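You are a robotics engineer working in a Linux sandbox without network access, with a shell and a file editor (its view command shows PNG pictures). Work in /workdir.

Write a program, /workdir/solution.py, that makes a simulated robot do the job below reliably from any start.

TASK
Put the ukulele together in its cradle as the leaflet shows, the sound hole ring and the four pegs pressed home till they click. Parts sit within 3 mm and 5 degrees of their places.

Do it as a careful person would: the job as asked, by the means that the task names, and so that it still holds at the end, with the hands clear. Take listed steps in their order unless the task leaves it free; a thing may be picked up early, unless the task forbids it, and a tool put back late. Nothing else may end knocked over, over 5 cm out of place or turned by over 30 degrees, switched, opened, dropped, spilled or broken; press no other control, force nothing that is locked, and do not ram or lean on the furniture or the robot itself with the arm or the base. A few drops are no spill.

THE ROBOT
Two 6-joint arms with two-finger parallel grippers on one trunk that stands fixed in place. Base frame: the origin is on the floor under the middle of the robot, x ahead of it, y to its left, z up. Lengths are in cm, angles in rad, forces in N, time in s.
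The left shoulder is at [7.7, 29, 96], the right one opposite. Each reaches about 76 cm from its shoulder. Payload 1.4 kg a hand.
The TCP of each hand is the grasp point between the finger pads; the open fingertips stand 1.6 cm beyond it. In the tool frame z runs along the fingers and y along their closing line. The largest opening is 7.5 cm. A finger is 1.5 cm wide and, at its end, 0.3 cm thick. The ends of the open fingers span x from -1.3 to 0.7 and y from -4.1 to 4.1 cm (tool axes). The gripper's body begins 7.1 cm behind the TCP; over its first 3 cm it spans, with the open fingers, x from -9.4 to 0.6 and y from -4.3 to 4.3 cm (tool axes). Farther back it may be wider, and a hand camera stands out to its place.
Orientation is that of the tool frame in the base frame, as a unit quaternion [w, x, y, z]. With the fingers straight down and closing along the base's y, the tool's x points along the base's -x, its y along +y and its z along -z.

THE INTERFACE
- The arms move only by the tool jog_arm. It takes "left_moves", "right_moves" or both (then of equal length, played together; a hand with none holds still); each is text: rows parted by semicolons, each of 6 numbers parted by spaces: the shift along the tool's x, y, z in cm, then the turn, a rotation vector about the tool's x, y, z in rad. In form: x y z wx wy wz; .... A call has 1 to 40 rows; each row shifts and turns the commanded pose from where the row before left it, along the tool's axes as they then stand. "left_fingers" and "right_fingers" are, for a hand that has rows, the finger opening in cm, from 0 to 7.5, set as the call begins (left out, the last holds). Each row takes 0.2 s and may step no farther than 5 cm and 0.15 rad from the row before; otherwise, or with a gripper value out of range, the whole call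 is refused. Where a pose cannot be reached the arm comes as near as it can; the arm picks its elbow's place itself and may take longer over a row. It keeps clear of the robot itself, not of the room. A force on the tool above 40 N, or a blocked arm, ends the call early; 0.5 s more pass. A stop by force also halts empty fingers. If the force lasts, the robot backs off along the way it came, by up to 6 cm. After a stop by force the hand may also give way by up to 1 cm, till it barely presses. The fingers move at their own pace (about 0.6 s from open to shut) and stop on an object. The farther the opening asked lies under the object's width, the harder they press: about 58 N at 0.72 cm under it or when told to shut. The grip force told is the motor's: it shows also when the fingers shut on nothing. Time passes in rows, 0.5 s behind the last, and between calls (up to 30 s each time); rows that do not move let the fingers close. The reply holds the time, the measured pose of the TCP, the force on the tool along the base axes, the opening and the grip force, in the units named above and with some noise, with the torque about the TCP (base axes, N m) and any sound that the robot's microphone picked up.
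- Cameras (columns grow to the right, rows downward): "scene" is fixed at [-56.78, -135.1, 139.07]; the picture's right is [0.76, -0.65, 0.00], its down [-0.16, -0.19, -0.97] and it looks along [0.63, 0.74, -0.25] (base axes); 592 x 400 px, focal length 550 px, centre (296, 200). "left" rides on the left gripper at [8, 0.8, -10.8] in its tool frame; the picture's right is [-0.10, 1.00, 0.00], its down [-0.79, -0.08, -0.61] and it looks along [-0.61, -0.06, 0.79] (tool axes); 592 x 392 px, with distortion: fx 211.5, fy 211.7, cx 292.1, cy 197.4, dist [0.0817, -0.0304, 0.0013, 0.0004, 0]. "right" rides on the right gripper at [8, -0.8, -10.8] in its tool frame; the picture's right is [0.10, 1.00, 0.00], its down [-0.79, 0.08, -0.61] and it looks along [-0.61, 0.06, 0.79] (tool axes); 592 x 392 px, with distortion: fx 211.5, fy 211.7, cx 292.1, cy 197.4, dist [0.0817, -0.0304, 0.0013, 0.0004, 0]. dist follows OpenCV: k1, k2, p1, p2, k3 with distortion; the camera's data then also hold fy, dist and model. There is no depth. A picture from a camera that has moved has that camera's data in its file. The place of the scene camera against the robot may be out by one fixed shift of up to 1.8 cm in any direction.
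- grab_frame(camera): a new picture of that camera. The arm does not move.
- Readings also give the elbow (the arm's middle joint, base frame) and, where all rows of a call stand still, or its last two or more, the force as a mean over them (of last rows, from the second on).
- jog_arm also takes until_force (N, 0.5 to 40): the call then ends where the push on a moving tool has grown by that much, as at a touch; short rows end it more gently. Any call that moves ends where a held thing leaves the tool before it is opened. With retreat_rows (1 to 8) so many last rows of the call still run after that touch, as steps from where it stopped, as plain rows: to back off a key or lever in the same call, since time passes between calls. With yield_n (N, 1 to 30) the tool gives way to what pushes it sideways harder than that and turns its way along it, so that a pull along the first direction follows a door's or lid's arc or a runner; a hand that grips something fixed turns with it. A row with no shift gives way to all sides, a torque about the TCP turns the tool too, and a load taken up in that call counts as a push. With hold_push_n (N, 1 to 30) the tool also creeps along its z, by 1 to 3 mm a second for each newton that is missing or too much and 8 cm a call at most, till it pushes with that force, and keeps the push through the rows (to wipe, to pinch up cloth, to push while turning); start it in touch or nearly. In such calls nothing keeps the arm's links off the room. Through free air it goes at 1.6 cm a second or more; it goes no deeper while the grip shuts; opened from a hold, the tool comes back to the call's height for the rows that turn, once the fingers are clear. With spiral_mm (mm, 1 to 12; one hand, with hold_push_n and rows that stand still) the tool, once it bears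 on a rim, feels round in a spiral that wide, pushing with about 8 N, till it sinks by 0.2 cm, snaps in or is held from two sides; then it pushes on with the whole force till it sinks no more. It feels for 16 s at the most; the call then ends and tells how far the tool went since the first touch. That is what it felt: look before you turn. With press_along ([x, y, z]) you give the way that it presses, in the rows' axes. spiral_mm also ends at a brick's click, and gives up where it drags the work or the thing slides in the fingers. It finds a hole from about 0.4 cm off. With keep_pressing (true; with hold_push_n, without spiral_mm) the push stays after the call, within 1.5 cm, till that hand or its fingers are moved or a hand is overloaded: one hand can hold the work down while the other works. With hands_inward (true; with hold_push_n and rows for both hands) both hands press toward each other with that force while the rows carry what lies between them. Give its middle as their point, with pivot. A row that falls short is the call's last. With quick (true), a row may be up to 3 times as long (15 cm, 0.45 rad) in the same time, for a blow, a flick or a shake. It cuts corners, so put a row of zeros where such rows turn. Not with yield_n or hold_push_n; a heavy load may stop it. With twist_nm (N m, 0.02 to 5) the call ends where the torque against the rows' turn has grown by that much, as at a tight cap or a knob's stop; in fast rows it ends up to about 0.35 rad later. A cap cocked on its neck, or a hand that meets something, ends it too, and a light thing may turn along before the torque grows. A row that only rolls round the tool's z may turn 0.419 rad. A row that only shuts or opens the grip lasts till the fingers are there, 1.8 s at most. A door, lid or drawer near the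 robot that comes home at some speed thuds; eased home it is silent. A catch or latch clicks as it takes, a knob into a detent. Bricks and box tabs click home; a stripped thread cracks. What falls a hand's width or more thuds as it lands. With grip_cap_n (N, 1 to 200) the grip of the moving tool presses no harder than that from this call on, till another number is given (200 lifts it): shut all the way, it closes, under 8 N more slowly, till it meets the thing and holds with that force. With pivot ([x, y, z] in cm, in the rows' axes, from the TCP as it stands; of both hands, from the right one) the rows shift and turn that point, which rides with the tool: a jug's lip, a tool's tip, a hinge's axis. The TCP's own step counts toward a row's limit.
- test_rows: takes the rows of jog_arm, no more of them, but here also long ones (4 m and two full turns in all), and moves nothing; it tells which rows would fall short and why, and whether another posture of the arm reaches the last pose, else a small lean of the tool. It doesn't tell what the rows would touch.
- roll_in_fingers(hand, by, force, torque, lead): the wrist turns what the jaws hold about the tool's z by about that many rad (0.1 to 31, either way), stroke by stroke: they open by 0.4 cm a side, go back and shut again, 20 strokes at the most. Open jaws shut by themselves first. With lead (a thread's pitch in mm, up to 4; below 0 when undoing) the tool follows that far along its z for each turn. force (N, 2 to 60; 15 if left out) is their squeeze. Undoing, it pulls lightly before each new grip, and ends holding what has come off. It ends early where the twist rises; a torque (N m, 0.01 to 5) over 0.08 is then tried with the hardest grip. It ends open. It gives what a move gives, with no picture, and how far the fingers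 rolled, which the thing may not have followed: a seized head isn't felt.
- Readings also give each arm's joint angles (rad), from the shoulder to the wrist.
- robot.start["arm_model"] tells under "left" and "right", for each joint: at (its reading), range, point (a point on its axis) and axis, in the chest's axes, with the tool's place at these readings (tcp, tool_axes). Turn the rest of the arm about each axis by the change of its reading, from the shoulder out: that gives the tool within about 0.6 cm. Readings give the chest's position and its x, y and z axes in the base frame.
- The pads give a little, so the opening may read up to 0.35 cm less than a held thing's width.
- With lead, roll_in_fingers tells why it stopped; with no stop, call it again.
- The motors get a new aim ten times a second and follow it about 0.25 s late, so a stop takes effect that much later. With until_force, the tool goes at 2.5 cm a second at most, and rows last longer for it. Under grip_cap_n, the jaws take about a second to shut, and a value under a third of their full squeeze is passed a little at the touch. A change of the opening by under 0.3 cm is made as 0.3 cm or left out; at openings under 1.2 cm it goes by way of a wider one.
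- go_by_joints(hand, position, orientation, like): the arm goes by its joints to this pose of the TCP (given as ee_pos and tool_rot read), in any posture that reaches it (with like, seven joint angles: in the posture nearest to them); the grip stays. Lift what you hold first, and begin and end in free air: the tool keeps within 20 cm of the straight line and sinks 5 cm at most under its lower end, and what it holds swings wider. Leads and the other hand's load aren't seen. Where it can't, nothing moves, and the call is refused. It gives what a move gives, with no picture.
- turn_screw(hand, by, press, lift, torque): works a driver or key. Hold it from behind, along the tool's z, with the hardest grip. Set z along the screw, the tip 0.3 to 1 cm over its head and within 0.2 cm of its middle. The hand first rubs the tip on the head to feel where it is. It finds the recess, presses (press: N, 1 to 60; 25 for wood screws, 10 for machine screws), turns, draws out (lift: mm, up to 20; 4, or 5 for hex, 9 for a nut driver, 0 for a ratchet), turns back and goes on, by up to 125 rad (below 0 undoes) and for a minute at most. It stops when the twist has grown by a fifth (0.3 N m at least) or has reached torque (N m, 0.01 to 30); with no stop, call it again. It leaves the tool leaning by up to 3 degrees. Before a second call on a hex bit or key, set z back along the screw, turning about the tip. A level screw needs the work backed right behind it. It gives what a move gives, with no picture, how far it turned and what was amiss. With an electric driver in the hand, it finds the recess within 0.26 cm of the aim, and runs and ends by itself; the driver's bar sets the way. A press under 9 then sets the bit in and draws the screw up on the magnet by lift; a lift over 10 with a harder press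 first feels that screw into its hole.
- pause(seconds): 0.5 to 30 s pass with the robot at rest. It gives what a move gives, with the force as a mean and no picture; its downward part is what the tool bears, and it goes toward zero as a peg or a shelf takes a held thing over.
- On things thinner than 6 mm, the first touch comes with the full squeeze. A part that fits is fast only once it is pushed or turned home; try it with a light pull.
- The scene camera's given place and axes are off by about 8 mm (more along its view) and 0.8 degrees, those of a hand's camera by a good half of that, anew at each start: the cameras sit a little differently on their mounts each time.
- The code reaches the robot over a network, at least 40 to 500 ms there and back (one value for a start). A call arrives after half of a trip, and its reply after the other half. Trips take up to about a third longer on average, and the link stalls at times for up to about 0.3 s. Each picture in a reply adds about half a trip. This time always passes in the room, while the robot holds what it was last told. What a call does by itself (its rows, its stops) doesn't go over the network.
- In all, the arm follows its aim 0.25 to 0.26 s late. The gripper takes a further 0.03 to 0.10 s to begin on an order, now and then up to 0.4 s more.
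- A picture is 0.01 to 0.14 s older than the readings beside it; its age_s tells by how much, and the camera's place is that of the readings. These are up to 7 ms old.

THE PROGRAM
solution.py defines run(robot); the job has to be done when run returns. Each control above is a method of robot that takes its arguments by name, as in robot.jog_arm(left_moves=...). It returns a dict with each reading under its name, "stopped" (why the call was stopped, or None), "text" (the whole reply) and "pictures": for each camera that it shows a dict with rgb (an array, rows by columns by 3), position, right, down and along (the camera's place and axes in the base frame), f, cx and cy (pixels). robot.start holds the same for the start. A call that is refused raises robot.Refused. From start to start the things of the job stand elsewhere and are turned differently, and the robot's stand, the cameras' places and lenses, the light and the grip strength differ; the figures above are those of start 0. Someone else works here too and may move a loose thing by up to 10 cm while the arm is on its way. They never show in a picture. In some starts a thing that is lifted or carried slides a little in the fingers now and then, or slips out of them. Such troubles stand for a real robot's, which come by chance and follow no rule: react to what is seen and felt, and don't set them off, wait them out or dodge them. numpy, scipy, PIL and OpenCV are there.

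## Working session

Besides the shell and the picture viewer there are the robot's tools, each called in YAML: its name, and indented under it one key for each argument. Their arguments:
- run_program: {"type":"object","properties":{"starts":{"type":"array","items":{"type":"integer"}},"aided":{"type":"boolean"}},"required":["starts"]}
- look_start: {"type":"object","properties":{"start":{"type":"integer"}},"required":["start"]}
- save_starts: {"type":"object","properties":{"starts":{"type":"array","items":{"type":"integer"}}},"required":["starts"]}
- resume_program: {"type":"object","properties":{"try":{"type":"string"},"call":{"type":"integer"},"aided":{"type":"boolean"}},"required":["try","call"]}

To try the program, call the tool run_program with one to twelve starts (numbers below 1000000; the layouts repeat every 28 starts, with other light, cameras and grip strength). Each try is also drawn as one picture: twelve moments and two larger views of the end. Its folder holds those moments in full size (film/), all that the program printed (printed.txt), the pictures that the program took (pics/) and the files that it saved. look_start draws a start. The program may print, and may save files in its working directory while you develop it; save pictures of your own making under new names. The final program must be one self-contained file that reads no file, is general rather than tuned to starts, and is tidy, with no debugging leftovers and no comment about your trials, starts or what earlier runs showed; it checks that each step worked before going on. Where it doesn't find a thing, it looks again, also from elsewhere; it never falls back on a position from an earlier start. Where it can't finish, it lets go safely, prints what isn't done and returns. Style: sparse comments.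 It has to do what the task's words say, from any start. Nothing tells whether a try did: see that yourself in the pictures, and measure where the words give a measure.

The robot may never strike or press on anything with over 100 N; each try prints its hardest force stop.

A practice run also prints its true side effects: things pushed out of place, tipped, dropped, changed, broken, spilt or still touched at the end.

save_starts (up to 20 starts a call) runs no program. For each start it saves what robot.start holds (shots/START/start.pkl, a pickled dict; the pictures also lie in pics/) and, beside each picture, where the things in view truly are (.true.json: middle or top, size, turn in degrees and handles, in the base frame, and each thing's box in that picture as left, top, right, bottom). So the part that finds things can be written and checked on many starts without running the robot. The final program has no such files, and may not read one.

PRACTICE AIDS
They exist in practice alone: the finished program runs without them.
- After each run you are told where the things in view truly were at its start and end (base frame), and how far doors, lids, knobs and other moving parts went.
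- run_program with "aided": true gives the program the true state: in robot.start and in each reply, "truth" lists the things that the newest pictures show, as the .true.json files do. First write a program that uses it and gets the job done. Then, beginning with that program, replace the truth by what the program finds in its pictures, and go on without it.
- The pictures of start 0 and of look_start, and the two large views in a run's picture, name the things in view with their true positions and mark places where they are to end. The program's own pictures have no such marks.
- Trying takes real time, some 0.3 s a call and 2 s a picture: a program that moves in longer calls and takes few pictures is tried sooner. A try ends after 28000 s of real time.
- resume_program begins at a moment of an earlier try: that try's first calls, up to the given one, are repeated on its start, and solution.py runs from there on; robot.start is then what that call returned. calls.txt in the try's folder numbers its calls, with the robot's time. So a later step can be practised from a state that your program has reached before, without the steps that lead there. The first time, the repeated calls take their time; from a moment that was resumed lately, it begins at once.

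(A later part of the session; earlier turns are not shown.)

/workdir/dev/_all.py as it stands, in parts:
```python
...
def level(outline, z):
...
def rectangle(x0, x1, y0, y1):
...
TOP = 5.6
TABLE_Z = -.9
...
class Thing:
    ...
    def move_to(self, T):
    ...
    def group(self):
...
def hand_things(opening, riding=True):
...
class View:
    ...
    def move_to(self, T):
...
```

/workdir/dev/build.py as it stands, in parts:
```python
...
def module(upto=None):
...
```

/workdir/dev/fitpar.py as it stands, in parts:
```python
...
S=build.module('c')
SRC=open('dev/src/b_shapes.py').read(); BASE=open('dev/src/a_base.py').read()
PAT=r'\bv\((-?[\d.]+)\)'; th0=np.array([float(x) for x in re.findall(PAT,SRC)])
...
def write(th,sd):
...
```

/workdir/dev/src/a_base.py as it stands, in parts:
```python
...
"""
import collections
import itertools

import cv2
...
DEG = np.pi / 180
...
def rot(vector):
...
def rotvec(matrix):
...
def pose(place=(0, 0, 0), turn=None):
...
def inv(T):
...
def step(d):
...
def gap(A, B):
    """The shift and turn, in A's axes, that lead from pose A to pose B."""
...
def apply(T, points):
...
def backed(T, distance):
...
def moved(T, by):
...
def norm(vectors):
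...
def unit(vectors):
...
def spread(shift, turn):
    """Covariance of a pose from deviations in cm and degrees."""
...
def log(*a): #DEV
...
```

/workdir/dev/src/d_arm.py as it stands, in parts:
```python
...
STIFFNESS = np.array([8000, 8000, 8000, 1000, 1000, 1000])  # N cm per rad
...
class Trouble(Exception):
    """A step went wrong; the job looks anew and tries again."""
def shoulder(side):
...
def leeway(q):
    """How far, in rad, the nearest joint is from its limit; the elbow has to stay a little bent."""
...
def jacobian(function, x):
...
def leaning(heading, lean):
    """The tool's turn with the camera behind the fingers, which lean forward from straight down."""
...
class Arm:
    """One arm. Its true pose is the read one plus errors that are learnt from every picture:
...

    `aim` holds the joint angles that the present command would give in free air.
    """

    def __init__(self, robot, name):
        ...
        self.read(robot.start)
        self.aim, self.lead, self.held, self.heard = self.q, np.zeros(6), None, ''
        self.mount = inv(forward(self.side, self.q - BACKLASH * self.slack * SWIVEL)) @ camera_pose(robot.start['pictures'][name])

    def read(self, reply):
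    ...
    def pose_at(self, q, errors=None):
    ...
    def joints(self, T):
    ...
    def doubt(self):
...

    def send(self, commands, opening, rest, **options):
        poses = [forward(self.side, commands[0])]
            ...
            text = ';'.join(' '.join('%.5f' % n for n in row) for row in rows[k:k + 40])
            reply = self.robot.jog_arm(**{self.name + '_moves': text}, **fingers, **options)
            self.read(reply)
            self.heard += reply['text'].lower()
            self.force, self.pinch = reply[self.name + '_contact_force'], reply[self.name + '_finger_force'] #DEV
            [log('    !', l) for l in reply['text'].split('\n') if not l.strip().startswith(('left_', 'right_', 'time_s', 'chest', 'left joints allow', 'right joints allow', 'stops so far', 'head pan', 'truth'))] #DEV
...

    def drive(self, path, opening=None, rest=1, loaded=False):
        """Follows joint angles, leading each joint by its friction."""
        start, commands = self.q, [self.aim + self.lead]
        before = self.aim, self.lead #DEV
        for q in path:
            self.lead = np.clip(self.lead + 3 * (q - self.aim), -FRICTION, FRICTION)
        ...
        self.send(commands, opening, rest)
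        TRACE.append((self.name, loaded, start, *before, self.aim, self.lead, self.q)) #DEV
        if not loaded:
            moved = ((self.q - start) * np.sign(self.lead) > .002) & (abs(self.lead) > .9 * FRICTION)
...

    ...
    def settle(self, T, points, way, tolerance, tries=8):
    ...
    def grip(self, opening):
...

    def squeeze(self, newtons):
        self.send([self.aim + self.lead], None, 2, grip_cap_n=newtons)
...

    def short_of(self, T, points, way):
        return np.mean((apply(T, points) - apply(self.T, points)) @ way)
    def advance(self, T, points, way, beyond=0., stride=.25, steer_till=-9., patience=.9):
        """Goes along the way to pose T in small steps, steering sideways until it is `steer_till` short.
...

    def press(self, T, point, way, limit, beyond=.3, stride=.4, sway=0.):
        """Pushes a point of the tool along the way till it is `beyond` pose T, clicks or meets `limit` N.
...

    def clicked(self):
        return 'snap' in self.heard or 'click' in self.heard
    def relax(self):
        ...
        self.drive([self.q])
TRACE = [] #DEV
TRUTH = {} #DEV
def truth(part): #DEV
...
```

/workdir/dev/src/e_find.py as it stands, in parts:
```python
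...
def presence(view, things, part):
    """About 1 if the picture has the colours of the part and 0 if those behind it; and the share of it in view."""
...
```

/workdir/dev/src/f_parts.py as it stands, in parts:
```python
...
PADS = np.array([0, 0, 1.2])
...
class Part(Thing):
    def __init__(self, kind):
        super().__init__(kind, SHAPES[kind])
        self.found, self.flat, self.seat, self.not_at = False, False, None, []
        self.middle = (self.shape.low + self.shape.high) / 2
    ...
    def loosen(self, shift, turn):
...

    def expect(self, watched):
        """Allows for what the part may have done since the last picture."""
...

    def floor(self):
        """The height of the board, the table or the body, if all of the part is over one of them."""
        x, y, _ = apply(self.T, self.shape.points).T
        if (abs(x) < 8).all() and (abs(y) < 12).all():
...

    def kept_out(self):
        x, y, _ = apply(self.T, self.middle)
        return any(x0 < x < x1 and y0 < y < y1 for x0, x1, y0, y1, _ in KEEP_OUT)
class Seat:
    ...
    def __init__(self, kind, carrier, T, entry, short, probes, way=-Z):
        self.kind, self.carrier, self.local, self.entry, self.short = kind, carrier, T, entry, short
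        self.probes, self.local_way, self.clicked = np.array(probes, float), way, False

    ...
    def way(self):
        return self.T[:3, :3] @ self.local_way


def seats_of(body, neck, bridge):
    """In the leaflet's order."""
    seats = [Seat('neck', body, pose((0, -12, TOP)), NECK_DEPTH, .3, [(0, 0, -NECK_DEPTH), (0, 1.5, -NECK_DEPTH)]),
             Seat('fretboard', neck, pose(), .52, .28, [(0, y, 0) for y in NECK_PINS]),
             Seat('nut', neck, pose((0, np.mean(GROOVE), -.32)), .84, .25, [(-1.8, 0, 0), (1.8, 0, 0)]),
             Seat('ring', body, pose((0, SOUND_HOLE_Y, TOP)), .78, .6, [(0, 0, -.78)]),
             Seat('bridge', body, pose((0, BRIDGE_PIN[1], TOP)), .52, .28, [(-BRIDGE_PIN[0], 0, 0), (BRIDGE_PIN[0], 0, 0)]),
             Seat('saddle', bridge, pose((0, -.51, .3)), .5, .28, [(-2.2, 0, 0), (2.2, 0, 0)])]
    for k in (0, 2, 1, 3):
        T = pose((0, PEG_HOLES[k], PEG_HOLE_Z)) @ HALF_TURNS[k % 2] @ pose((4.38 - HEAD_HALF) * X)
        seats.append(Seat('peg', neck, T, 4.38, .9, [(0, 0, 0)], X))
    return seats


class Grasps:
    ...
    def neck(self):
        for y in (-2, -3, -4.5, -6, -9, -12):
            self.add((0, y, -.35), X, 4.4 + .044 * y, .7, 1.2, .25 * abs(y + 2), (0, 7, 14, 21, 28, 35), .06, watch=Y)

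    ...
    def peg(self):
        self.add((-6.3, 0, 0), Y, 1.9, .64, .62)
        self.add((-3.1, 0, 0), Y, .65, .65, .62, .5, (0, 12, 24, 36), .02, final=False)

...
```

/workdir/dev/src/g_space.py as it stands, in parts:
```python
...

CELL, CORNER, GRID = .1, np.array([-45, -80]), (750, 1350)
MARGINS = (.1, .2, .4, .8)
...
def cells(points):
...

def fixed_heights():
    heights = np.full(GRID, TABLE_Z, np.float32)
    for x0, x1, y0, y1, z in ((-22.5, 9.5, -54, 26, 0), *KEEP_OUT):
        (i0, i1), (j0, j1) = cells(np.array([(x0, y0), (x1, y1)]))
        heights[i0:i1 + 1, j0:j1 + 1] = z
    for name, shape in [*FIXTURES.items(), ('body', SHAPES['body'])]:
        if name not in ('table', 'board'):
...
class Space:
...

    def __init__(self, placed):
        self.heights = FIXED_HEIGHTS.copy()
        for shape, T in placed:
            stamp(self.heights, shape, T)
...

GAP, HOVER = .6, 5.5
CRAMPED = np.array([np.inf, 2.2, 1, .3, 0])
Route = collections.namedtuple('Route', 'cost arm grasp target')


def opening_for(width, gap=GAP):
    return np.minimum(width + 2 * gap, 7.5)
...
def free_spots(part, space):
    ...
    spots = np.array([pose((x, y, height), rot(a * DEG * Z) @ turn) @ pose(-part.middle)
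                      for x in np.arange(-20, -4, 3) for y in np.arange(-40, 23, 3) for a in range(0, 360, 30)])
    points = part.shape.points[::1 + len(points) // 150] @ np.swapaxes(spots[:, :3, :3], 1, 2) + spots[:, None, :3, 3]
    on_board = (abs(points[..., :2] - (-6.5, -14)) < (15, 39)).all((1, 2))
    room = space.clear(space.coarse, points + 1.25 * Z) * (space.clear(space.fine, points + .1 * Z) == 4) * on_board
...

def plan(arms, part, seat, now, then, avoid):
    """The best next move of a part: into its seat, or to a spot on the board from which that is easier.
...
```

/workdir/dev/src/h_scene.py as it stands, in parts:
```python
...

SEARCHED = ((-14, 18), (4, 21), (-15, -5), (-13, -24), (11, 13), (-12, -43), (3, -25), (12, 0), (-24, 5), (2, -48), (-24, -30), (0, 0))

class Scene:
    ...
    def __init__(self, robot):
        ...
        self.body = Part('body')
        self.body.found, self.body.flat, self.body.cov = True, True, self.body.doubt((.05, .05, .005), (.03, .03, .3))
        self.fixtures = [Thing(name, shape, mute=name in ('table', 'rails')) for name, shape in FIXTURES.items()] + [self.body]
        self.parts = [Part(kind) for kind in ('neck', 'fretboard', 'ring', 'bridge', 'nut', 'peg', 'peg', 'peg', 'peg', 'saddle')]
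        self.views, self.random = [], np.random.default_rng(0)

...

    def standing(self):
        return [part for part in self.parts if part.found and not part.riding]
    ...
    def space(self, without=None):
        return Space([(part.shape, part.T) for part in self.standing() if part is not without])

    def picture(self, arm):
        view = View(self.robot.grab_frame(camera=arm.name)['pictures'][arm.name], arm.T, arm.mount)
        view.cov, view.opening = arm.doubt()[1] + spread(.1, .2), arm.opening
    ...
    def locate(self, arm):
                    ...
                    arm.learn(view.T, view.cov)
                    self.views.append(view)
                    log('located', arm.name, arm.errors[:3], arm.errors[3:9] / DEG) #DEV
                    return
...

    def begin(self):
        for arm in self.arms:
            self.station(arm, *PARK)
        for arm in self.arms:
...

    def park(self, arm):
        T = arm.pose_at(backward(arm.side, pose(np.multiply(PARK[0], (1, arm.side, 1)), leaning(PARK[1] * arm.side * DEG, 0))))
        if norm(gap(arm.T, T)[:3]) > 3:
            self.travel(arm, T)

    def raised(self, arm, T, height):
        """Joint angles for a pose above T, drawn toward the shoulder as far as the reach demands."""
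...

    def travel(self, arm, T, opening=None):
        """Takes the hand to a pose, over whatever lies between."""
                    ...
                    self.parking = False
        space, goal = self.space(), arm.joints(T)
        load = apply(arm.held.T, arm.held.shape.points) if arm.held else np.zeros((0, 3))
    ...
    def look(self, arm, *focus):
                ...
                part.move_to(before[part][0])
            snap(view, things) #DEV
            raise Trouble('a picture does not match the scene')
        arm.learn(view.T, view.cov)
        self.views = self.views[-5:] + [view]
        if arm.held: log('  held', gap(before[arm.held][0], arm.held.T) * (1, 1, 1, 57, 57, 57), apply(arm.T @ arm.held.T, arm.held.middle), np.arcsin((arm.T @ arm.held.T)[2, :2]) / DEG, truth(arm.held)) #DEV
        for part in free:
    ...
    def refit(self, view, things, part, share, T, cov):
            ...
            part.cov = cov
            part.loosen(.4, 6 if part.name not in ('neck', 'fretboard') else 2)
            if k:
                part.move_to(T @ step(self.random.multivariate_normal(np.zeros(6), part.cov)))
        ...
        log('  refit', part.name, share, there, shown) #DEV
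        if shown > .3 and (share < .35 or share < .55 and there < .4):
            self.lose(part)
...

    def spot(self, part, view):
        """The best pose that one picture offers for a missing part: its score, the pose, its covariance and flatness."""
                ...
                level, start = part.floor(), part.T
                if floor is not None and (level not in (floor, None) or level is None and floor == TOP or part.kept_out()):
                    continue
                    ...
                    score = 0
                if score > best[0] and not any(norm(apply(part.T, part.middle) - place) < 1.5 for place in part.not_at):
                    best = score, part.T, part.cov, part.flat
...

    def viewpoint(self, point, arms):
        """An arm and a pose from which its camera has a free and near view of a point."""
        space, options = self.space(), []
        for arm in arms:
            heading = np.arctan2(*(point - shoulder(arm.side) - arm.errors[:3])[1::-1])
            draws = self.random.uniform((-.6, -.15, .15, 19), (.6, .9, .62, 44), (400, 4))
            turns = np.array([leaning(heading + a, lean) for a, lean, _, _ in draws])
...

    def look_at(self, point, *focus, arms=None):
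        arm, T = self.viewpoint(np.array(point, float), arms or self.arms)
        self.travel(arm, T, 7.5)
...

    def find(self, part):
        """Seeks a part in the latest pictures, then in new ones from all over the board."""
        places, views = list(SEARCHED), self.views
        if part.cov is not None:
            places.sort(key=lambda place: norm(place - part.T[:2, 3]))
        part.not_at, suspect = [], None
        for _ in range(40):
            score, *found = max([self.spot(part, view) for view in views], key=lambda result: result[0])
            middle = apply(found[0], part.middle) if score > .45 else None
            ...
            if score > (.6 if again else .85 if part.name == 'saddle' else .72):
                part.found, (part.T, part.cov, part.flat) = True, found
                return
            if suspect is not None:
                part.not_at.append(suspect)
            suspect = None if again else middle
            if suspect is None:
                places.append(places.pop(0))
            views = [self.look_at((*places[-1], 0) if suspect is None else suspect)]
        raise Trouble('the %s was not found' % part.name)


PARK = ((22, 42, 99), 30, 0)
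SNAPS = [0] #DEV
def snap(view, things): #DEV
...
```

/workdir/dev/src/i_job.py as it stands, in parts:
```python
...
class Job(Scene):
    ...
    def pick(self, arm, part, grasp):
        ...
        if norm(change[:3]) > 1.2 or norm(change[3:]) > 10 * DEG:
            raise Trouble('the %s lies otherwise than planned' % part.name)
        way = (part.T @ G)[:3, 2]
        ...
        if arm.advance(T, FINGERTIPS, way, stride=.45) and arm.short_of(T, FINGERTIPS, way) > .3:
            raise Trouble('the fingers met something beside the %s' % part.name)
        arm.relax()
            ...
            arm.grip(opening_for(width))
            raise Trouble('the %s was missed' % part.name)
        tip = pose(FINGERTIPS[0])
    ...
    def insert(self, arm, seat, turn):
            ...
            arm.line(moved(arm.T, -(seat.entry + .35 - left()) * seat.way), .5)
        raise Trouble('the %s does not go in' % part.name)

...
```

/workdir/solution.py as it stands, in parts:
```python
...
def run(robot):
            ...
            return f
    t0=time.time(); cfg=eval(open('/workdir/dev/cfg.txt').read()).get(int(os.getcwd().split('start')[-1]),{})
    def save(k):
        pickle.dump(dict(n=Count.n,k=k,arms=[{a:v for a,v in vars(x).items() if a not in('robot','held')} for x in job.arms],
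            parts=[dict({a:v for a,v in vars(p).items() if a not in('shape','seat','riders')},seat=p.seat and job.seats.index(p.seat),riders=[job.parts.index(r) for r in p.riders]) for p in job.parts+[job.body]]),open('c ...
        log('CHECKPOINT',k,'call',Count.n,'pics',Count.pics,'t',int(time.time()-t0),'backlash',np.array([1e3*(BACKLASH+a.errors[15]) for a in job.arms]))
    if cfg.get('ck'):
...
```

```bash
cd /workdir/dev; cat src/e_find.py; cat t15.py; cat t8.py; python layouts.py | cut -c1-250 | head -40; cat l.sh
```

```text
# ---------------------------------------------------------------- finding

def rays_of(view, stride):
    height, width = view.rgb.shape[:2]
    pixels = np.stack(np.meshgrid(np.arange(0, width, stride), np.arange(0, height, stride)), -1).astype(float)
    camera = np.array([[view.f[0], 0, view.centre[0]], [0, view.f[1], view.centre[1]], [0, 0, 1]])
    return cv2.undistortPoints(pixels.reshape(-1, 1, 2), camera, np.array(view.dist, float)).reshape(pixels.shape)


def sampled(view, image, points):
    """The image's values where points in the camera's axes show; zero outside."""
    u = points[..., :2] / np.maximum(points[..., 2:], .1)
    return cv2.remap(image.astype(np.float32), view.pixels(u).astype(np.float32), None, cv2.INTER_LINEAR)


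def align_by_colour(view, hand, seed):
    """Brings a view that is far off near enough for the edges to take over."""
    cost, u = view.cost[:, ::8, ::8], rays_of(view, 8).reshape(-1, 2)
    rays = np.c_[u, np.ones(len(u))].astype(np.float32)
    chosen = np.isinf(view.cast(hand, u)[0]) & (unit(rays) @ (view.T @ view.mount)[2, :3] < -.3) & (cost.min(0) < 8).ravel()
    material, rays = cost.argmin(0).ravel()[chosen], rays[chosen]
    on_felt = np.select([material == FELT, np.isin(material, (WOOD, DARK))], [1, -.05], -.4)
    on_body = np.select([material == FELT, material == WOOD], [-1, .6], 0)
    random, cov = np.random.default_rng(seed), view.cov
    for blur in np.geomspace(2, .3, 12):
        guesses = random.multivariate_normal(np.zeros(6), cov, 500)
        cameras = np.array([view.T @ step(guess) @ view.mount for guess in guesses], np.float32)
        way = np.moveaxis(cameras[:, :3, :3] @ rays.T, 1, 0)
        origin = cameras[:, :3, 3].T[..., None]
        (x, y), top = (origin[:2] + way[:2] * (z - origin[2]) / np.minimum(way[2], -.01) for z in (0, TOP))
        board = np.minimum(16 - abs(x + 6.5), 40 - abs(y + 14))
        body = np.max([r - np.hypot(p[0], p[1] - middle) for p in ((x, y), top) for middle, r in ((4.6, 7.5), (-6.3, 5.8))], 0)
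        score = np.clip(board / blur, -1, 1) @ on_felt + np.clip(body / blur, -1, 1) @ on_body
        best = guesses[np.argsort(-score)[:30]]
        view.T, cov = view.T @ step(best.mean(0)), np.cov(best.T) + .15 * cov


def agreement(result, things):
    count = sum(result[t][1] for t in things)
    return sum(result[t][0] * result[t][1] for t in things) / max(count, 1e-6), count


def unexplained(view, things, thin):
    """For each material, how much each pixel speaks for something of it that is not among the things.

    Thin parts are told by their contrast with the surroundings, which holds in the hand's shadow too.
    """
    u = rays_of(view, 2)
    _, owner, material, _ = view.cast(things, u.reshape(-1, 2))
    full = lambda image: cv2.resize(image.reshape(u.shape[:2]).astype(np.uint8), view.rgb.shape[1::-1], interpolation=cv2.INTER_NEAREST)
    grown = lambda mask, size: cv2.dilate(full(mask), np.ones((size, size), np.uint8)) > 0
    if thin:
        light = np.uint8(np.log(cv2.GaussianBlur(view.rgb.sum(2), (0, 0), .5) + 18) * 38)
        contrast = (light.astype(np.float32) - cv2.medianBlur(light, 19)) / 38
        bare = ~grown(~np.array([t.name in ('board', 'table', 'body') for t in things] + [False])[owner], 4)
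        return {BONE: np.clip(10 * contrast - .5, -2, 4) * bare, BLACK: np.clip(-7 * contrast - .5, -2, 4) * bare}
    known = np.full(view.rgb.shape[:2], 6, np.float32)
    for m in np.unique(material):
        known = np.where(grown(material == m, 3), np.minimum(known, view.cost[m]), known)
    return np.clip(known - view.cost, -3, 4) * ~full(np.isin(material, (HAND, ROOM))).astype(bool)


def template(shape, turn):
    """Points and materials of a lying part's upper faces, and points round it."""
    corners = shape.edges[:, 0] @ turn.T
    low, high = corners.min(0), corners.max(0)
    grid = np.stack(np.meshgrid(*[np.arange(low[k] - 1.25, high[k] + 1.3, .1) for k in (0, 1)]), -1)
    rays = np.c_[grid.reshape(-1, 2), np.full(grid[..., 0].size, -300.)]
    depth, face = shape.cast(300 * turn[2], rays @ turn)
    inside = np.isfinite(depth)
    away = cv2.distanceTransform((~inside).reshape(grid.shape[:2]).astype(np.uint8), cv2.DIST_L2, 3).ravel()
    random = np.random.default_rng(0)
    top, around = (random.choice(np.flatnonzero(m), n) for m, n in ((inside, 110), ((away > 7) & (away < 11), 50)))
    materials = shape.materials[face[top]]
    return (np.c_[rays[top, :2], 300 * (1 - depth[top]) - low[2]], materials,
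            np.c_[rays[around, :2], np.full(50, (high[2] - low[2]) / 2)], np.bincount(materials).argmax(), -low[2])


def candidates(view, evidence, shape, turn, floor, count):
    """The likeliest poses of a part that lies at some height, turned any way about the vertical."""
    cell, pad = .2, 160
    top, materials, around, main, rise = template(shape, turn)
    plan = np.stack(np.meshgrid(np.arange(-34, 18, cell), np.arange(-64, 42, cell), indexing='ij'), -1)
    to_camera, maps = inv(view.T @ view.mount), {}
    keys = [(m, z, 1) for m, z in zip(materials, np.round(2 * top[:, 2] - .4) / 2)] + [(main, z, -1) for z in around[:, 2]]
    for m, z, sign in set(keys):
        seen = sampled(view, evidence[m], apply(to_camera, np.dstack([plan, np.full(plan.shape[:2], floor + z)])))
        maps[m, z, sign] = np.pad(seen / len(top) if sign > 0 else -.7 * np.maximum(seen, 0) / len(around), pad)
    size = norm(shape.high - shape.low)
    yaws, stride = np.arange(0, 360, 3 if size > 15 else 10) * DEG, 2 if size > 5 else 1
    score = np.zeros((len(yaws), *plan[::stride, ::stride].shape[:2]), np.float32)
    for total, yaw in zip(score, yaws):
        for key, (i, j) in zip(keys, np.round(np.r_[top, around] @ rot(yaw * Z)[:2].T / cell).astype(int) + pad):
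            total += maps[key][i:i + plan.shape[0]:stride, j:j + plan.shape[1]:stride]
    for _ in range(count):
        k, i, j = np.unravel_index(score.argmax(), score.shape)
        if score[k, i, j] < .3:
            return
        yield pose((*plan[stride * i, stride * j], floor + rise), rot(yaws[k] * Z) @ turn)
        score[np.cos(yaws - yaws[k]) > 0, max(i - 5, 0):i + 6, max(j - 5, 0):j + 6] = 0


def presence(view, things, part):
    """About 1 if the picture has the colours of the part and 0 if those behind it; and the share of it in view."""
    corners = apply(view.frame(part), part.shape.edges[:, 0])
    u = np.clip(corners[:, :2] / np.maximum(corners[:, 2:], 1), -1.8, 1.8)
    grid = np.stack(np.meshgrid(*np.linspace(u.min(0) - .035, u.max(0) + .035, 80).T), -1)
    u, inside = grid.reshape(-1, 2), view.within(grid, 1).ravel()
    front, covered, _, colour = view.cast([part], u)
    back, _, material, behind = view.cast([t for t in things if t is not part], u)
    shown, seen = inside & (front < back + .05) & (covered == 0), view.colours(grid).reshape(-1, 3)
    around = inside & (covered < 0) & ~np.isin(material, (HAND, ROOM, DARK))
    if shown.sum() < 5 or around.sum() < 20:
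        return 0., 0.
    gain = np.median((seen[around] + 5) / (behind[around] + 5), 0)
    gain = np.sqrt(gain * gain.mean())
    wanted, found = (np.log((c + 25) / (behind[shown] + 25)) for c in (colour[shown], seen[shown] / gain))
    return (wanted * found).sum() / ((wanted ** 2).sum() + .01), shown.sum() / (covered == 0).sum()
from t8 import *
g=S.GRASPS['neck']; tilt=np.degrees(np.arcsin(abs(g.T[:,2,1]))); g.cost[tilt>8]=np.inf
g=S.GRASPS['peg']; g.cost[~g.final]=np.inf
def rebase(a,M):
    p=S.shoulder(a.side)+a.errors[:3]; a.errors[:3]+=S.apply(M,p)-p; a.errors[3]-=a.side*S.rotvec(M[:3,:3])[2]
xr,xl=map(float,sys.argv[1:3])
for st in map(int,sys.argv[3:]):
    arms,parts=world(st); dx=L[st]['off'][0]
    dr=max(dx-xr,0); dl=max(dx-xl,dr*5.5/53)
    phi=-(dr-dl)/47.5; B=S.pose((-dr,-27,0),S.rot(phi*S.Z))@S.pose((0,27,0)); M=S.inv(B)
    for a in arms: rebase(a,M)
    for p in parts:
        if S.apply(p.T,p.middle)[2]<0:
            p.T=M@p.T if p.name=='saddle' else S.moved(p.T,(10,0,.9))
    body=S.Thing('body',S.SHAPES['body']); seats=S.seats_of(body,parts[0],parts[4]); t0=time.time()
    parts[6:]=parts[6:][::-1]
    print('L%d'%st,(L[st]['off'][:2]-(58,13)).round().astype(int),end=' ')
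    for p,seat in zip(parts,seats):
        sp=S.Space([(o.shape,o.T) for o in parts if o is not p]); print(p.name[:2]+':',end='')
        for k in range(3):
            r=S.plan(arms,p,seat,sp,sp,lambda a:0); print(desc(p,r).replace(' t0',''),end='')
            if not np.isfinite(r.cost) or isinstance(r.target,tuple): break
            p.T=r.target; print('>',end='')
        p.T=seat.T; print('|',end='')
    print()
from surv import *
t0=time.time(); S=build.module('g'); print('load',time.time()-t0,{k:len(g.T) for k,g in S.GRASPS.items()})
TILT={'ukulele neck':1}
def world(st):
    arms=[mkarm(S,n) for n in S.SIDES]
    for a in arms: a.errors[:3]=-L[st]['off']
    parts=[]
    tr=truth(S,st)
    for kind in ('neck','fretboard','nut','ring','bridge','saddle'):
        p=S.Part(kind); p.T=tr.get(kind,S.HOLDERS.get(kind,[None])[0]); parts.append(p)
        if kind=='neck':
            t=L[st]['ukulele neck']; p.T=from_truth(S,kind,t['centre'],t['yaw'],L[st]['off'],t['tilt'] if t['tilt']<6 or st==15 else -t['tilt'])
        if kind in('ring','bridge') and [t for n,t in L[st].items() if TN.get(n)==kind][0]['tilt']>5:
            t=[t for n,t in L[st].items() if TN.get(n)==kind][0]; c=S.apply(p.T,p.middle)
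            ax=-S.X if kind=='ring' else -S.Y; p.T=S.pose(c,S.rot(ax*t['tilt']*S.DEG))@S.pose(-c)@p.T
    for T in S.HOLDERS['peg'][::-1]: p=S.Part('peg'); p.T=T; parts.append(p)
    return arms,parts
def desc(p,r):
    if r.arm is None or not np.isfinite(r.cost): return 'NONE'
    G=S.GRASPS[p.name].T[r.grasp]; lean=np.degrees(np.arcsin(abs(G[2,0]))); tilt=np.degrees(np.arcsin(abs(G[2,1])))
    return '%s%.1f l%d t%d%s'%(r.arm.name[0].upper(),r.cost,round(lean),round(tilt),'e' if S.GRASPS[p.name].width[r.grasp]>3 and p.name in('nut','saddle','bridge') else '')
if __name__=='__main__':
  for st in map(int,sys.argv[1:]):
    arms,parts=world(st); body=S.Thing('body',S.SHAPES['body']); seats=S.seats_of(body,parts[0],parts[4]); t0=time.time()
    print('L%d'%st,(L[st]['off'][:2]-(58,13)).round(),end=' ')
    for p,seat in zip(parts,seats):
        sp=S.Space([(o.shape,o.T) for o in parts if o is not p]); print(p.name[:2]+':',end='')
        for k in range(3):
            r=S.plan(arms,p,seat,sp,sp,lambda a:0); print(desc(p,r),end='')
            if not np.isfinite(r.cost) or isinstance(r.target,tuple): break
            p.T=r.target; print('>',end='')
        p.T=seat.T; print(' |',end=' ')
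    print('%.0fs'%(time.time()-t0))
 0 (  5,  0) ne (-22.9,-34.1, 0.8)  -84  3| br (-18.4, -2.8, 0.5)  -71  0| ri (-10.5, 18.2, 0.5)  -17  0| sa                           | 
 1 (  0,  0) ne (-16.5,-32.2, 2.3)  -90  0| br (-20.9,-11.7, 0.5)  152  0| ri ( -2.0, 26.3, 0.5)  -36 25| sa (  4.0, 16.3, 0.5)   18  0| 
 2 (  0,  0) ne (-16.5,-32.2, 2.3)  -90  0| br ( -7.4,-21.7, 0.5)  -41  0| ri ( -9.9, 26.8, 0.3) -110 20| sa                           | 
 3 (  0, -5) ne (-16.5,-32.2, 2.3)  -90  0| br (-10.0,-32.5, 0.5) -168  0| ri ( -3.4, 27.3, 0.2) -153 16| sa                           | 
 4 (  0,  5) ne (-16.5,-32.2, 2.3)  -90  0| br (-17.6, -9.7, 0.5)  -95  0| ri ( -0.2, 25.5, 0.5)  -87  0| sa ( 12.4, 23.8,-0.4)  -60  0| 
 5 (  0, 10) ne (-16.5,-32.2, 2.3)  -90  0| br (-15.8, -9.4, 0.5) -176  0| ri (  0.0, 25.6, 0.5)   84  0| sa (  9.0, 17.4, 0.5)   57  0| 
 6 (  0, -5) ne (-16.5,-32.2, 2.3)  -90  0| br ( -6.2,-27.5, 0.5)  150  0| ri (-14.7, -3.4, 0.5)   98  0| sa                           | 
 7 (  5,  5) ne (-16.5,-32.2, 2.3)  -90  0| br ( -3.5,-18.4, 0.5)   11  0| ri ( -3.6, 25.9, 0.5) -155  0| sa                           | 
 8 (  0,  5) ne (-16.5,-32.2, 2.3)  -90  0| br (-23.2, -1.3, 0.3)  -93 13| ri ( -6.5, 26.7, 0.3)   55 21| sa                           | 
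 9 (  0, 10) ne (-16.5,-32.2, 2.3)  -90  0| br (-22.9, -8.1, 0.4)  125 14| ri (-11.0, 20.5, 0.5)  -90  0| sa (  0.6, 24.5, 0.5)  146  0| 
10 (  5,  0) ne (-16.5,-32.2, 2.3)  -90  0| br (-19.1, -7.7, 0.5)   67  0| ri (-10.2, 23.9, 0.5)    7  0| sa (  4.0, 20.5, 1.3)  -90  0| 
11 (  5,  5) ne (-21.1,-16.1, 0.8)   76  3| br ( -6.1,-29.9, 0.5)  -45  0| ri (-11.0, 20.5, 0.5)  -90  0| sa ( -1.1, 17.8, 0.5)   61  0| 
12 (  0,-10) ne (-16.5,-32.2, 2.3)  -90  0| br ( -5.4,-20.1, 0.5)  -99  0| ri (-11.0, 20.5, 0.5)  -90  0| sa (  5.0, 23.3, 0.5)  -54  0| 
13 (-10, 10) ne ( -7.4,-30.2, 1.3)  -27  5| br (-21.3, -4.5, 0.5)   11  0| ri (-10.3, 18.2, 0.5)   74  0| sa (  1.8, 18.2, 0.5)   61  0| -83.0
14 ( 10,  5) ne (-16.5,-32.2, 2.3)  -90  0| br (-24.0, -5.5,-0.4)  177  0| ri (-11.0, 20.5, 0.5)  -90  0| sa (  5.1, 24.5, 0.5)   59  0| 
15 (  0,  0) ne (-20.1,-50.9, 0.9) -109  7| br ( -3.9,-30.2, 0.5) -108  0| ri ( -8.1, 25.8, 0.5)  173  0| sa (  7.7, 23.2, 0.5)  -65  0| 
16 (  0,-10) ne ( -5.1,-22.8, 1.3) -152  5| br (-12.5, 11.2, 0.5)   16  0| ri ( -2.2, 25.7, 0.5)  178  0| sa (  9.4, 23.5, 0.5)   93  0| 
17 (  0, 10) ne (-21.2,-26.6, 1.3)   87  5| br (-12.6,-15.8, 0.5) -101  0| ri (-11.0, 20.5, 0.5)  -90  0| sa                           | 
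18 (  5, -5) ne (-16.5,-32.2, 2.3)  -90  0| br (-23.4,  4.2, 0.1) -178 27| ri (-11.0, 26.5, 0.4) -165 23| sa                           | 
19 ( -5,  5) ne ( -5.4,-22.9, 1.3) -168  5| br (-14.1, -9.1, 0.5)  175  0| ri ( -4.9, 25.8, 0.5)  162  0| sa ( 13.6,  7.7,-0.4)  -15  0| 
20 (  0,  0) ne (-16.5,-32.2, 2.3)  -90  0| br ( -5.9,-23.6, 0.5)  -17  0| ri (-11.0, 25.8, 0.5)   18  0| sa                           | 
21 (  0,  5) ne (-16.5,-32.2, 2.3)  -90  0| br ( -9.3,-18.6, 0.5)   37  0| ri ( -2.6, 26.5, 0.4)  -60 22| sa (  2.5, 18.3, 0.5)  -70  0| 
22 ( 10,  0) ne (-23.0,-30.0, 0.8)  -84  3| br (-11.7, -0.4, 0.5) -166  0| ri ( -8.6, 27.0, 0.2)   52 18| sa (  8.8, 21.3, 0.5)   21  0| 
23 (  0,-10) ne (-16.7,-42.2, 1.4)  -90  7| br (-14.8, -1.8, 0.5)  -89  0| ri (-11.0, 20.5, 0.5)  -90  0| sa                           | 
24 (  0,  0) ne (-16.5,-32.2, 2.3)  -90  0| br ( -6.0,-26.0, 0.5)   39  0| ri (-11.0, 20.5, 0.5)  -90  0| sa ( -1.3, 22.4, 0.5)  -85  0| 
25 (  0,  0) ne (-16.5,-32.2, 2.3)  -90  0| br (-22.0,-12.5, 0.5) -166  0| ri (  0.8, 26.2, 0.5)  -22 27| sa (  7.0, 23.3, 0.5) -136  0| 
26 (  0,  0) ne (-16.5,-32.2, 2.3)  -90  0| br ( -9.0,-25.6, 0.5)  165  0| ri (  0.2, 26.3, 0.5)  -48 25| sa ( 11.1, 14.2,-0.4)    1  0| 
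27 (  0,  0) ne (-16.5,-32.2, 2.3)  -90  0| br ( -6.0,-21.2, 0.5)  159  0| ri (-10.3, 27.2, 0.2)  129 17| sa                           | 
#!/bin/bash
# l.sh run-glob [head]
for d in /workdir/runs/$1; do echo == $d; cat $d/printed.txt | tail -3; sed 's/  */ /g; s/\[ /[/g' $d/log.txt | grep -v "^ snap\|^find\|^travel\|^located\|^mount\|${3:-^zzz}" | cut -c1-200 | awk '{ if ($1=="adv") {last=$0} else { if (last!="") print last; last=""; print } }' | head -${2:-70}; done
```

```bash
cd /workdir/dev; echo '{}' > cfg.txt; cp -r src src_ctx6; python - <<'E'
import re
def sub(f,a,b,n=1):
    s=open('src/'+f).read(); assert s.count(a)>=1,(f,a); open('src/'+f,'w').write(s.replace(a,b) if n==0 else s.replace(a,b,n))
def between(f,a,b,new):
    s=open('src/'+f).read(); i=s.index(a); j=s.index(b,i); open('src/'+f,'w').write(s[:i]+new+s[j:])
sub('a_base.py','import collections\n','import collections\nimport copy\n')
# arm
between('d_arm.py','    def squeeze(self','    def short_of','')
between('d_arm.py','    def press(self','    def clicked','''    def pushes(self, T, point, way, stride, sway=0., rise=0.):
        """Pushes a point of the tool along the way toward pose T; yields after each step the force and the distance left.

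        What the tool falls short of each step turns into force. The soft joints are commanded ahead by what
        that force bends them, so the push stays straight. `sway` rocks the tool about the point when it sticks,
        and `rise` is the share of the force that is added upward.
        """
        line = lambda left, tilt=0 * Z: moved(T, -left * way) @ pose(point, rot(T[:3, :3].T @ tilt)) @ pose(-point)
        left, force = self.short_of(T, point[None], way), 0
        offset, side = self.q - self.joints(line(left)), unit(np.cross(way, (1, 1, 0)))
        while True:
            J = jacobian(lambda q: pose(apply(self.pose_at(q), point)), self.q)[:3]
            bend = J.T @ (way + rise * Z) / STIFFNESS
            tilts = [sway * rot(a * way) @ side for a in np.arange(9) * np.pi / 4 if sway and force > 2.5] + [0 * Z]
            self.drive(self.joints(np.array([line(left - stride, tilt) for tilt in tilts])) + offset + force * bend, loaded=True)
            before, left = left, self.short_of(T, point[None], way)
            force = max(force + (stride - before + left) / (way @ J @ (J.T @ way / STIFFNESS)), 0)
            log('  press', self.name[0], force, left, apply(self.T, point) - apply(line(left), point), T[:3, :3] @ gap(T, self.T)[3:] / DEG, truth(self.held)) #DEV
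            yield force, left

    def press(self, T, point, way, limit, beyond=.3, stride=.4, sway=0.):
        """Pushes till the point is `beyond` pose T, meets `limit` N or clicks; returns whether it clicked."""
        self.heard = ''
        for force, left in self.pushes(T, point, way, stride, sway):
            if force > limit or left < -beyond or self.clicked():
                return self.clicked()

''')
sub('d_arm.py','    def send(self','''    def rebased(self, M):
        """The errors for a world frame whose points are M times the present ones."""
        errors, place = self.errors.copy(), shoulder(self.side) + self.errors[:3]
        errors[:3] += apply(M, place) - place
        errors[3] -= self.side * rotvec(M[:3, :3])[2]
        return errors

    def unlearn(self):
        self.cov[:4, :4] += np.diag([1.2, 1.2, .1, .025]) ** 2

    def send(self''')
sub('d_arm.py',"self.aim, self.lead, self.held, self.heard = self.q, np.zeros(6), None, ''","self.aim, self.lead, self.held, self.heard = self.q, np.zeros(6), None, ''\n        self.exit, self.mismatches = None, 0")
sub('d_arm.py',"`aim` holds the joint angles that the present command would give in free air.","`aim` holds the joint angles that the present command would give in free air;\n    `exit`, while the hand is at work, the shift that takes it clear.")
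sub('d_arm.py',"def send(self, commands, opening, rest, **options)","def send(self, commands, opening, rest)")
sub('d_arm.py',", **fingers, **options)",", **fingers)")
between('d_arm.py',"            self.force, self.pinch","            [log(","")
between('d_arm.py',"        before = self.aim, self.lead #DEV","        for q in path","")
between('d_arm.py',"        TRACE.append","        if not loaded","")
sub('d_arm.py',"TRACE = [] #DEV\n","")
# parts
between('f_parts.py','    def expect(self','    def floor','''    def slide(self, amount):
        """Covariance of the pose of a part that may have slid between the pads."""
        R = self.T[:3, :3].T
        A = np.block([[R, R @ np.cross(np.eye(3), PADS - self.T[:3, 3])], [np.zeros((3, 3)), R]])
        return A @ spread((.1 * amount, .03, .1 * amount), (.6, 4 * amount, .6)) @ A.T

    def expect(self, watched):
        """Allows for what the part may have done since the last picture."""
        if self.riding:
            self.cov = self.slide(.25) if self.name == 'peg' else self.cov + self.slide(1)
        elif self.name == 'body':
            self.move_to(step(.7 * gap(np.eye(4), self.T) * (1, 1, 0, 0, 0, 1)))
            self.cov = spread((.1, .1, .01), (.03, .1, 1)) if watched else spread((.05, .05, .01), (.03, .05, .2))
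        elif self.seat:
            yaw = np.clip(gap(self.seat.T, self.T)[5], -3 * DEG, 3 * DEG)
            self.move_to(self.seat.T @ pose(turn=rot(yaw * Z)))
            self.cov = spread((.04, .08, .03), (.15, .6, 2 if watched else .4))
        else:
            self.loosen(*((.1, 1.) if watched else (.02, .2)))

    @property
    def points(self):
        return apply(self.T, self.shape.points)

    @property
    def place(self):
        return apply(self.T, self.middle)

''')
sub('f_parts.py',"x, y, _ = apply(self.T, self.shape.points).T","x, y, _ = self.points.T")
sub('f_parts.py',"    def kept_out(self):\n        x, y, _ = apply(self.T, self.middle)","    def kept_out(self, table):\n        x, y, _ = apply(inv(table.T), self.place)")
sub('f_parts.py',"self.found, self.flat, self.seat, self.not_at = False, False, None, []","self.found, self.flat, self.seat = False, False, None\n        self.not_at, self.tried = [], []")
sub('f_parts.py',"self.probes, self.local_way, self.clicked = np.array(probes, float), way, False","self.probes, self.local_way = np.array(probes, float), way\n        self.part, self.clicked = None, False")
sub('f_parts.py',"""        return self.T[:3, :3] @ self.local_way
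""","""        return self.T[:3, :3] @ self.local_way

    def misfit(self, part):
        \"\"\"How far a part's middle is beside its place and short of it, and by how many degrees it is turned.\"\"\"
        T = part.T if part.name != 'ring' else part.T @ pose(turn=rot(-gap(self.T, part.T)[5] * Z))
        angle = min(norm(gap(self.T @ turn, T)[3:]) for turn in SYMMETRIES.get(self.kind, [np.eye(4)]))
        off = apply(self.T, part.middle) - part.place
        return norm(np.cross(off, self.way)), off @ self.way, angle / DEG

    def holds(self, part):
        \"\"\"Whether a part sits here, though perhaps not all the way in.\"\"\"
        beside, short, angle = self.misfit(part)
        if self.kind == 'peg':
            return beside < .6 and short < self.entry - .8 and angle < 15
        return beside < (.6 if self.kind == 'neck' else .22) and abs(short) < .45 and angle < 5
""")
sub('f_parts.py',"(0, 7, 14, 21, 28, 35), .06","(0, 7), .12")
sub('f_parts.py',".65, .65, .62, .5, (0, 12, 24, 36)",".65, .65, .62, 3., (0, 12, 24, 36)")
# space
sub('g_space.py',"""    for x0, x1, y0, y1, z in ((-22.5, 9.5, -54, 26, 0), *KEEP_OUT):
        (i0, i1), (j0, j1) = cells(np.array([(x0, y0), (x1, y1)]))
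        heights[i0:i1 + 1, j0:j1 + 1] = z
""","""    fill(heights, rectangle(-22.5, 9.5, -54, 26), 0)
""")
sub('g_space.py',"def fixed_heights","""def fill(heights, outline, z):
    cv2.fillConvexPoly(heights, np.int32((outline - CORNER) / CELL)[:, ::-1].copy(), float(z))


def fixed_heights""")
sub('g_space.py',"""    def __init__(self, placed):
        self.heights = FIXED_HEIGHTS.copy()
""","""    def __init__(self, placed, table):
        self.heights = FIXED_HEIGHTS.copy()
        for *sides, z in KEEP_OUT:
            fill(self.heights, apply(table, level(rectangle(*sides), 0))[:, :2], z)
""")
sub('g_space.py',"(750, 1350)","(800, 1350)")
sub('g_space.py',"on_board = (abs(points[..., :2] - (-6.5, -14)) < (15, 39)).all((1, 2))","on_board = (abs(points[..., :2] - (-13.75, -14)) < (7.75, 39)).all((1, 2))")
sub('g_space.py',"np.arange(-20, -4, 3)","np.arange(-19, -8, 2)")
s=open('src/g_space.py').read(); i=s.index('def plan(')
open('src/g_space.py','w').write(s[:i]+'''def plan(arms, part, seat, space, later=None):
    """The best next move of a part: into its seat, or to a spot on the board from which that is easier.

    With `later`, the arms as they will stand to the board when the part is fitted, it is always to a spot.
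    """
    grasps = GRASPS[part.name]
    upright = np.flatnonzero(grasps.up @ part.T[2, :3] > .6)
    take, fit, routes = {}, {}, [Route(np.inf, None, None, None)]
    for arm, fitter in zip(arms, later or arms):
        tried = sum(1.2 * (norm(grasps.T - grasps.T[k]).sum(1) < 1.2) for other, k in part.tried if other is arm)
        take[arm] = np.full(len(grasps.T), np.inf)
        take[arm][upright] = (grasps.cost + tried)[upright] + strain_lying(arm, grasps, upright, part.T, space)
        cost, turns = strain_seated(fitter, seat, space)
        k = (take[arm] + cost).argmin()
        routes += [] if later else [Route(take[arm][k] + cost[k], arm, k, (seat, turns[k]))]
        fit[fitter] = cost + grasps.cost + np.where(grasps.up[:, 2] > .6, 0, np.inf)
    best = min(routes, key=lambda route: route.cost)
    if best.cost < 3.5 or np.isfinite(best.cost) and seat.holds(part):
        return best

    def leg(costs, spots, space=None):
        table = np.full((len(spots), len(arms), len(grasps.T)), np.inf)
        for k, (arm, cost) in enumerate(costs.items()):
            chosen = np.argsort(cost)[:60]
            table[:, k, chosen] = cost[chosen] + strain_lying(arm, grasps, chosen, spots, space)
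        return table.reshape(len(spots), len(arms) * len(grasps.T))

    spots, extra = free_spots(part, space)
    extra = extra + 2.5 + .004 * norm(part.place - spots[:, :3, :3] @ part.middle - spots[:, :3, 3])
    first = np.argsort(extra + leg(take, spots).min(1) + leg(fit, spots).min(1).clip(0, 20))[:80]
    put, total = leg(take, spots[first], space), extra[first] + leg(fit, spots[first], space).min(1).clip(0, 20)
    for spot, costs, rest in zip(spots[first], put, total):
        k, grasp = divmod(costs.argmin(), len(grasps.T))
        routes.append(Route(costs.min() + rest, arms[k], grasp, spot))
    return min(routes, key=lambda route: route.cost)


def plan_haul(arm, shift, space):
    """The pose and the width of the best hold on the board for sliding it along x."""
    options = [(pose(place - R @ TIP, R), width, cost) for place, width, cost in HANDLES[arm.name]
               for R in (leaning(0, lean * DEG) for lean in range(10, 50, 5))]
    poses, widths, costs = map(np.array, zip(*options))
    costs = costs - 6 * poses[:, 2, 2] + strain(arm, [backed(moved(poses, d * X), b) for d in (0, shift) for b in (0, 3)],
                                                [(space, backed(poses, d), opening_for(widths)) for d in (0, 1.2)])
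    return costs.min(), poses[costs.argmin()], widths[costs.argmin()]
''')
sub('g_space.py',"GAP, HOVER = .6, 5.5\n","""GAP, HOVER = .6, 5.5
FINGERTIPS, TIP = np.array([(0, 0, 1.2)]), np.array([.6, 0, 1.49])
# Fixtures by which a hand can hold the board: the fingertips' place, the width, a cost.
HANDLES = dict(left=[((x, 20.5, .25), 1.6, cost) for x, cost in ((-4.6, .1), (-3.5, 0), (-2.4, .1), (2.8, .3), (4, .3))] + [((-18, 19.5, .2), 1., .8)],
               right=[((x, -27, z), 2.09, .2 * abs(x)) for x in (-1.5, 0, 1.5) for z in (1.8, 2.6)] + [((-16.5, -33, 1.), 2.04, 0)])
""")
sub('e_find.py',"np.arange(-34, 18, cell)","np.arange(-34, 32, cell)")
# scene
f='h_scene.py'
sub(f,"self.body.found, self.body.flat, self.body.cov = True, True, self.body.doubt((.05, .05, .005), (.03, .03, .3))","self.body.found = True")
sub(f,"        self.views, self.random","        self.table, self.views, self.random"); sub(f,"= [], np.random.default_rng(0)","= self.named('table'), [], np.random.default_rng(0)")
sub(f,"if part is not without])","if part is not without], self.table.T)")
between(f,"    def begin(self)","    def park","")
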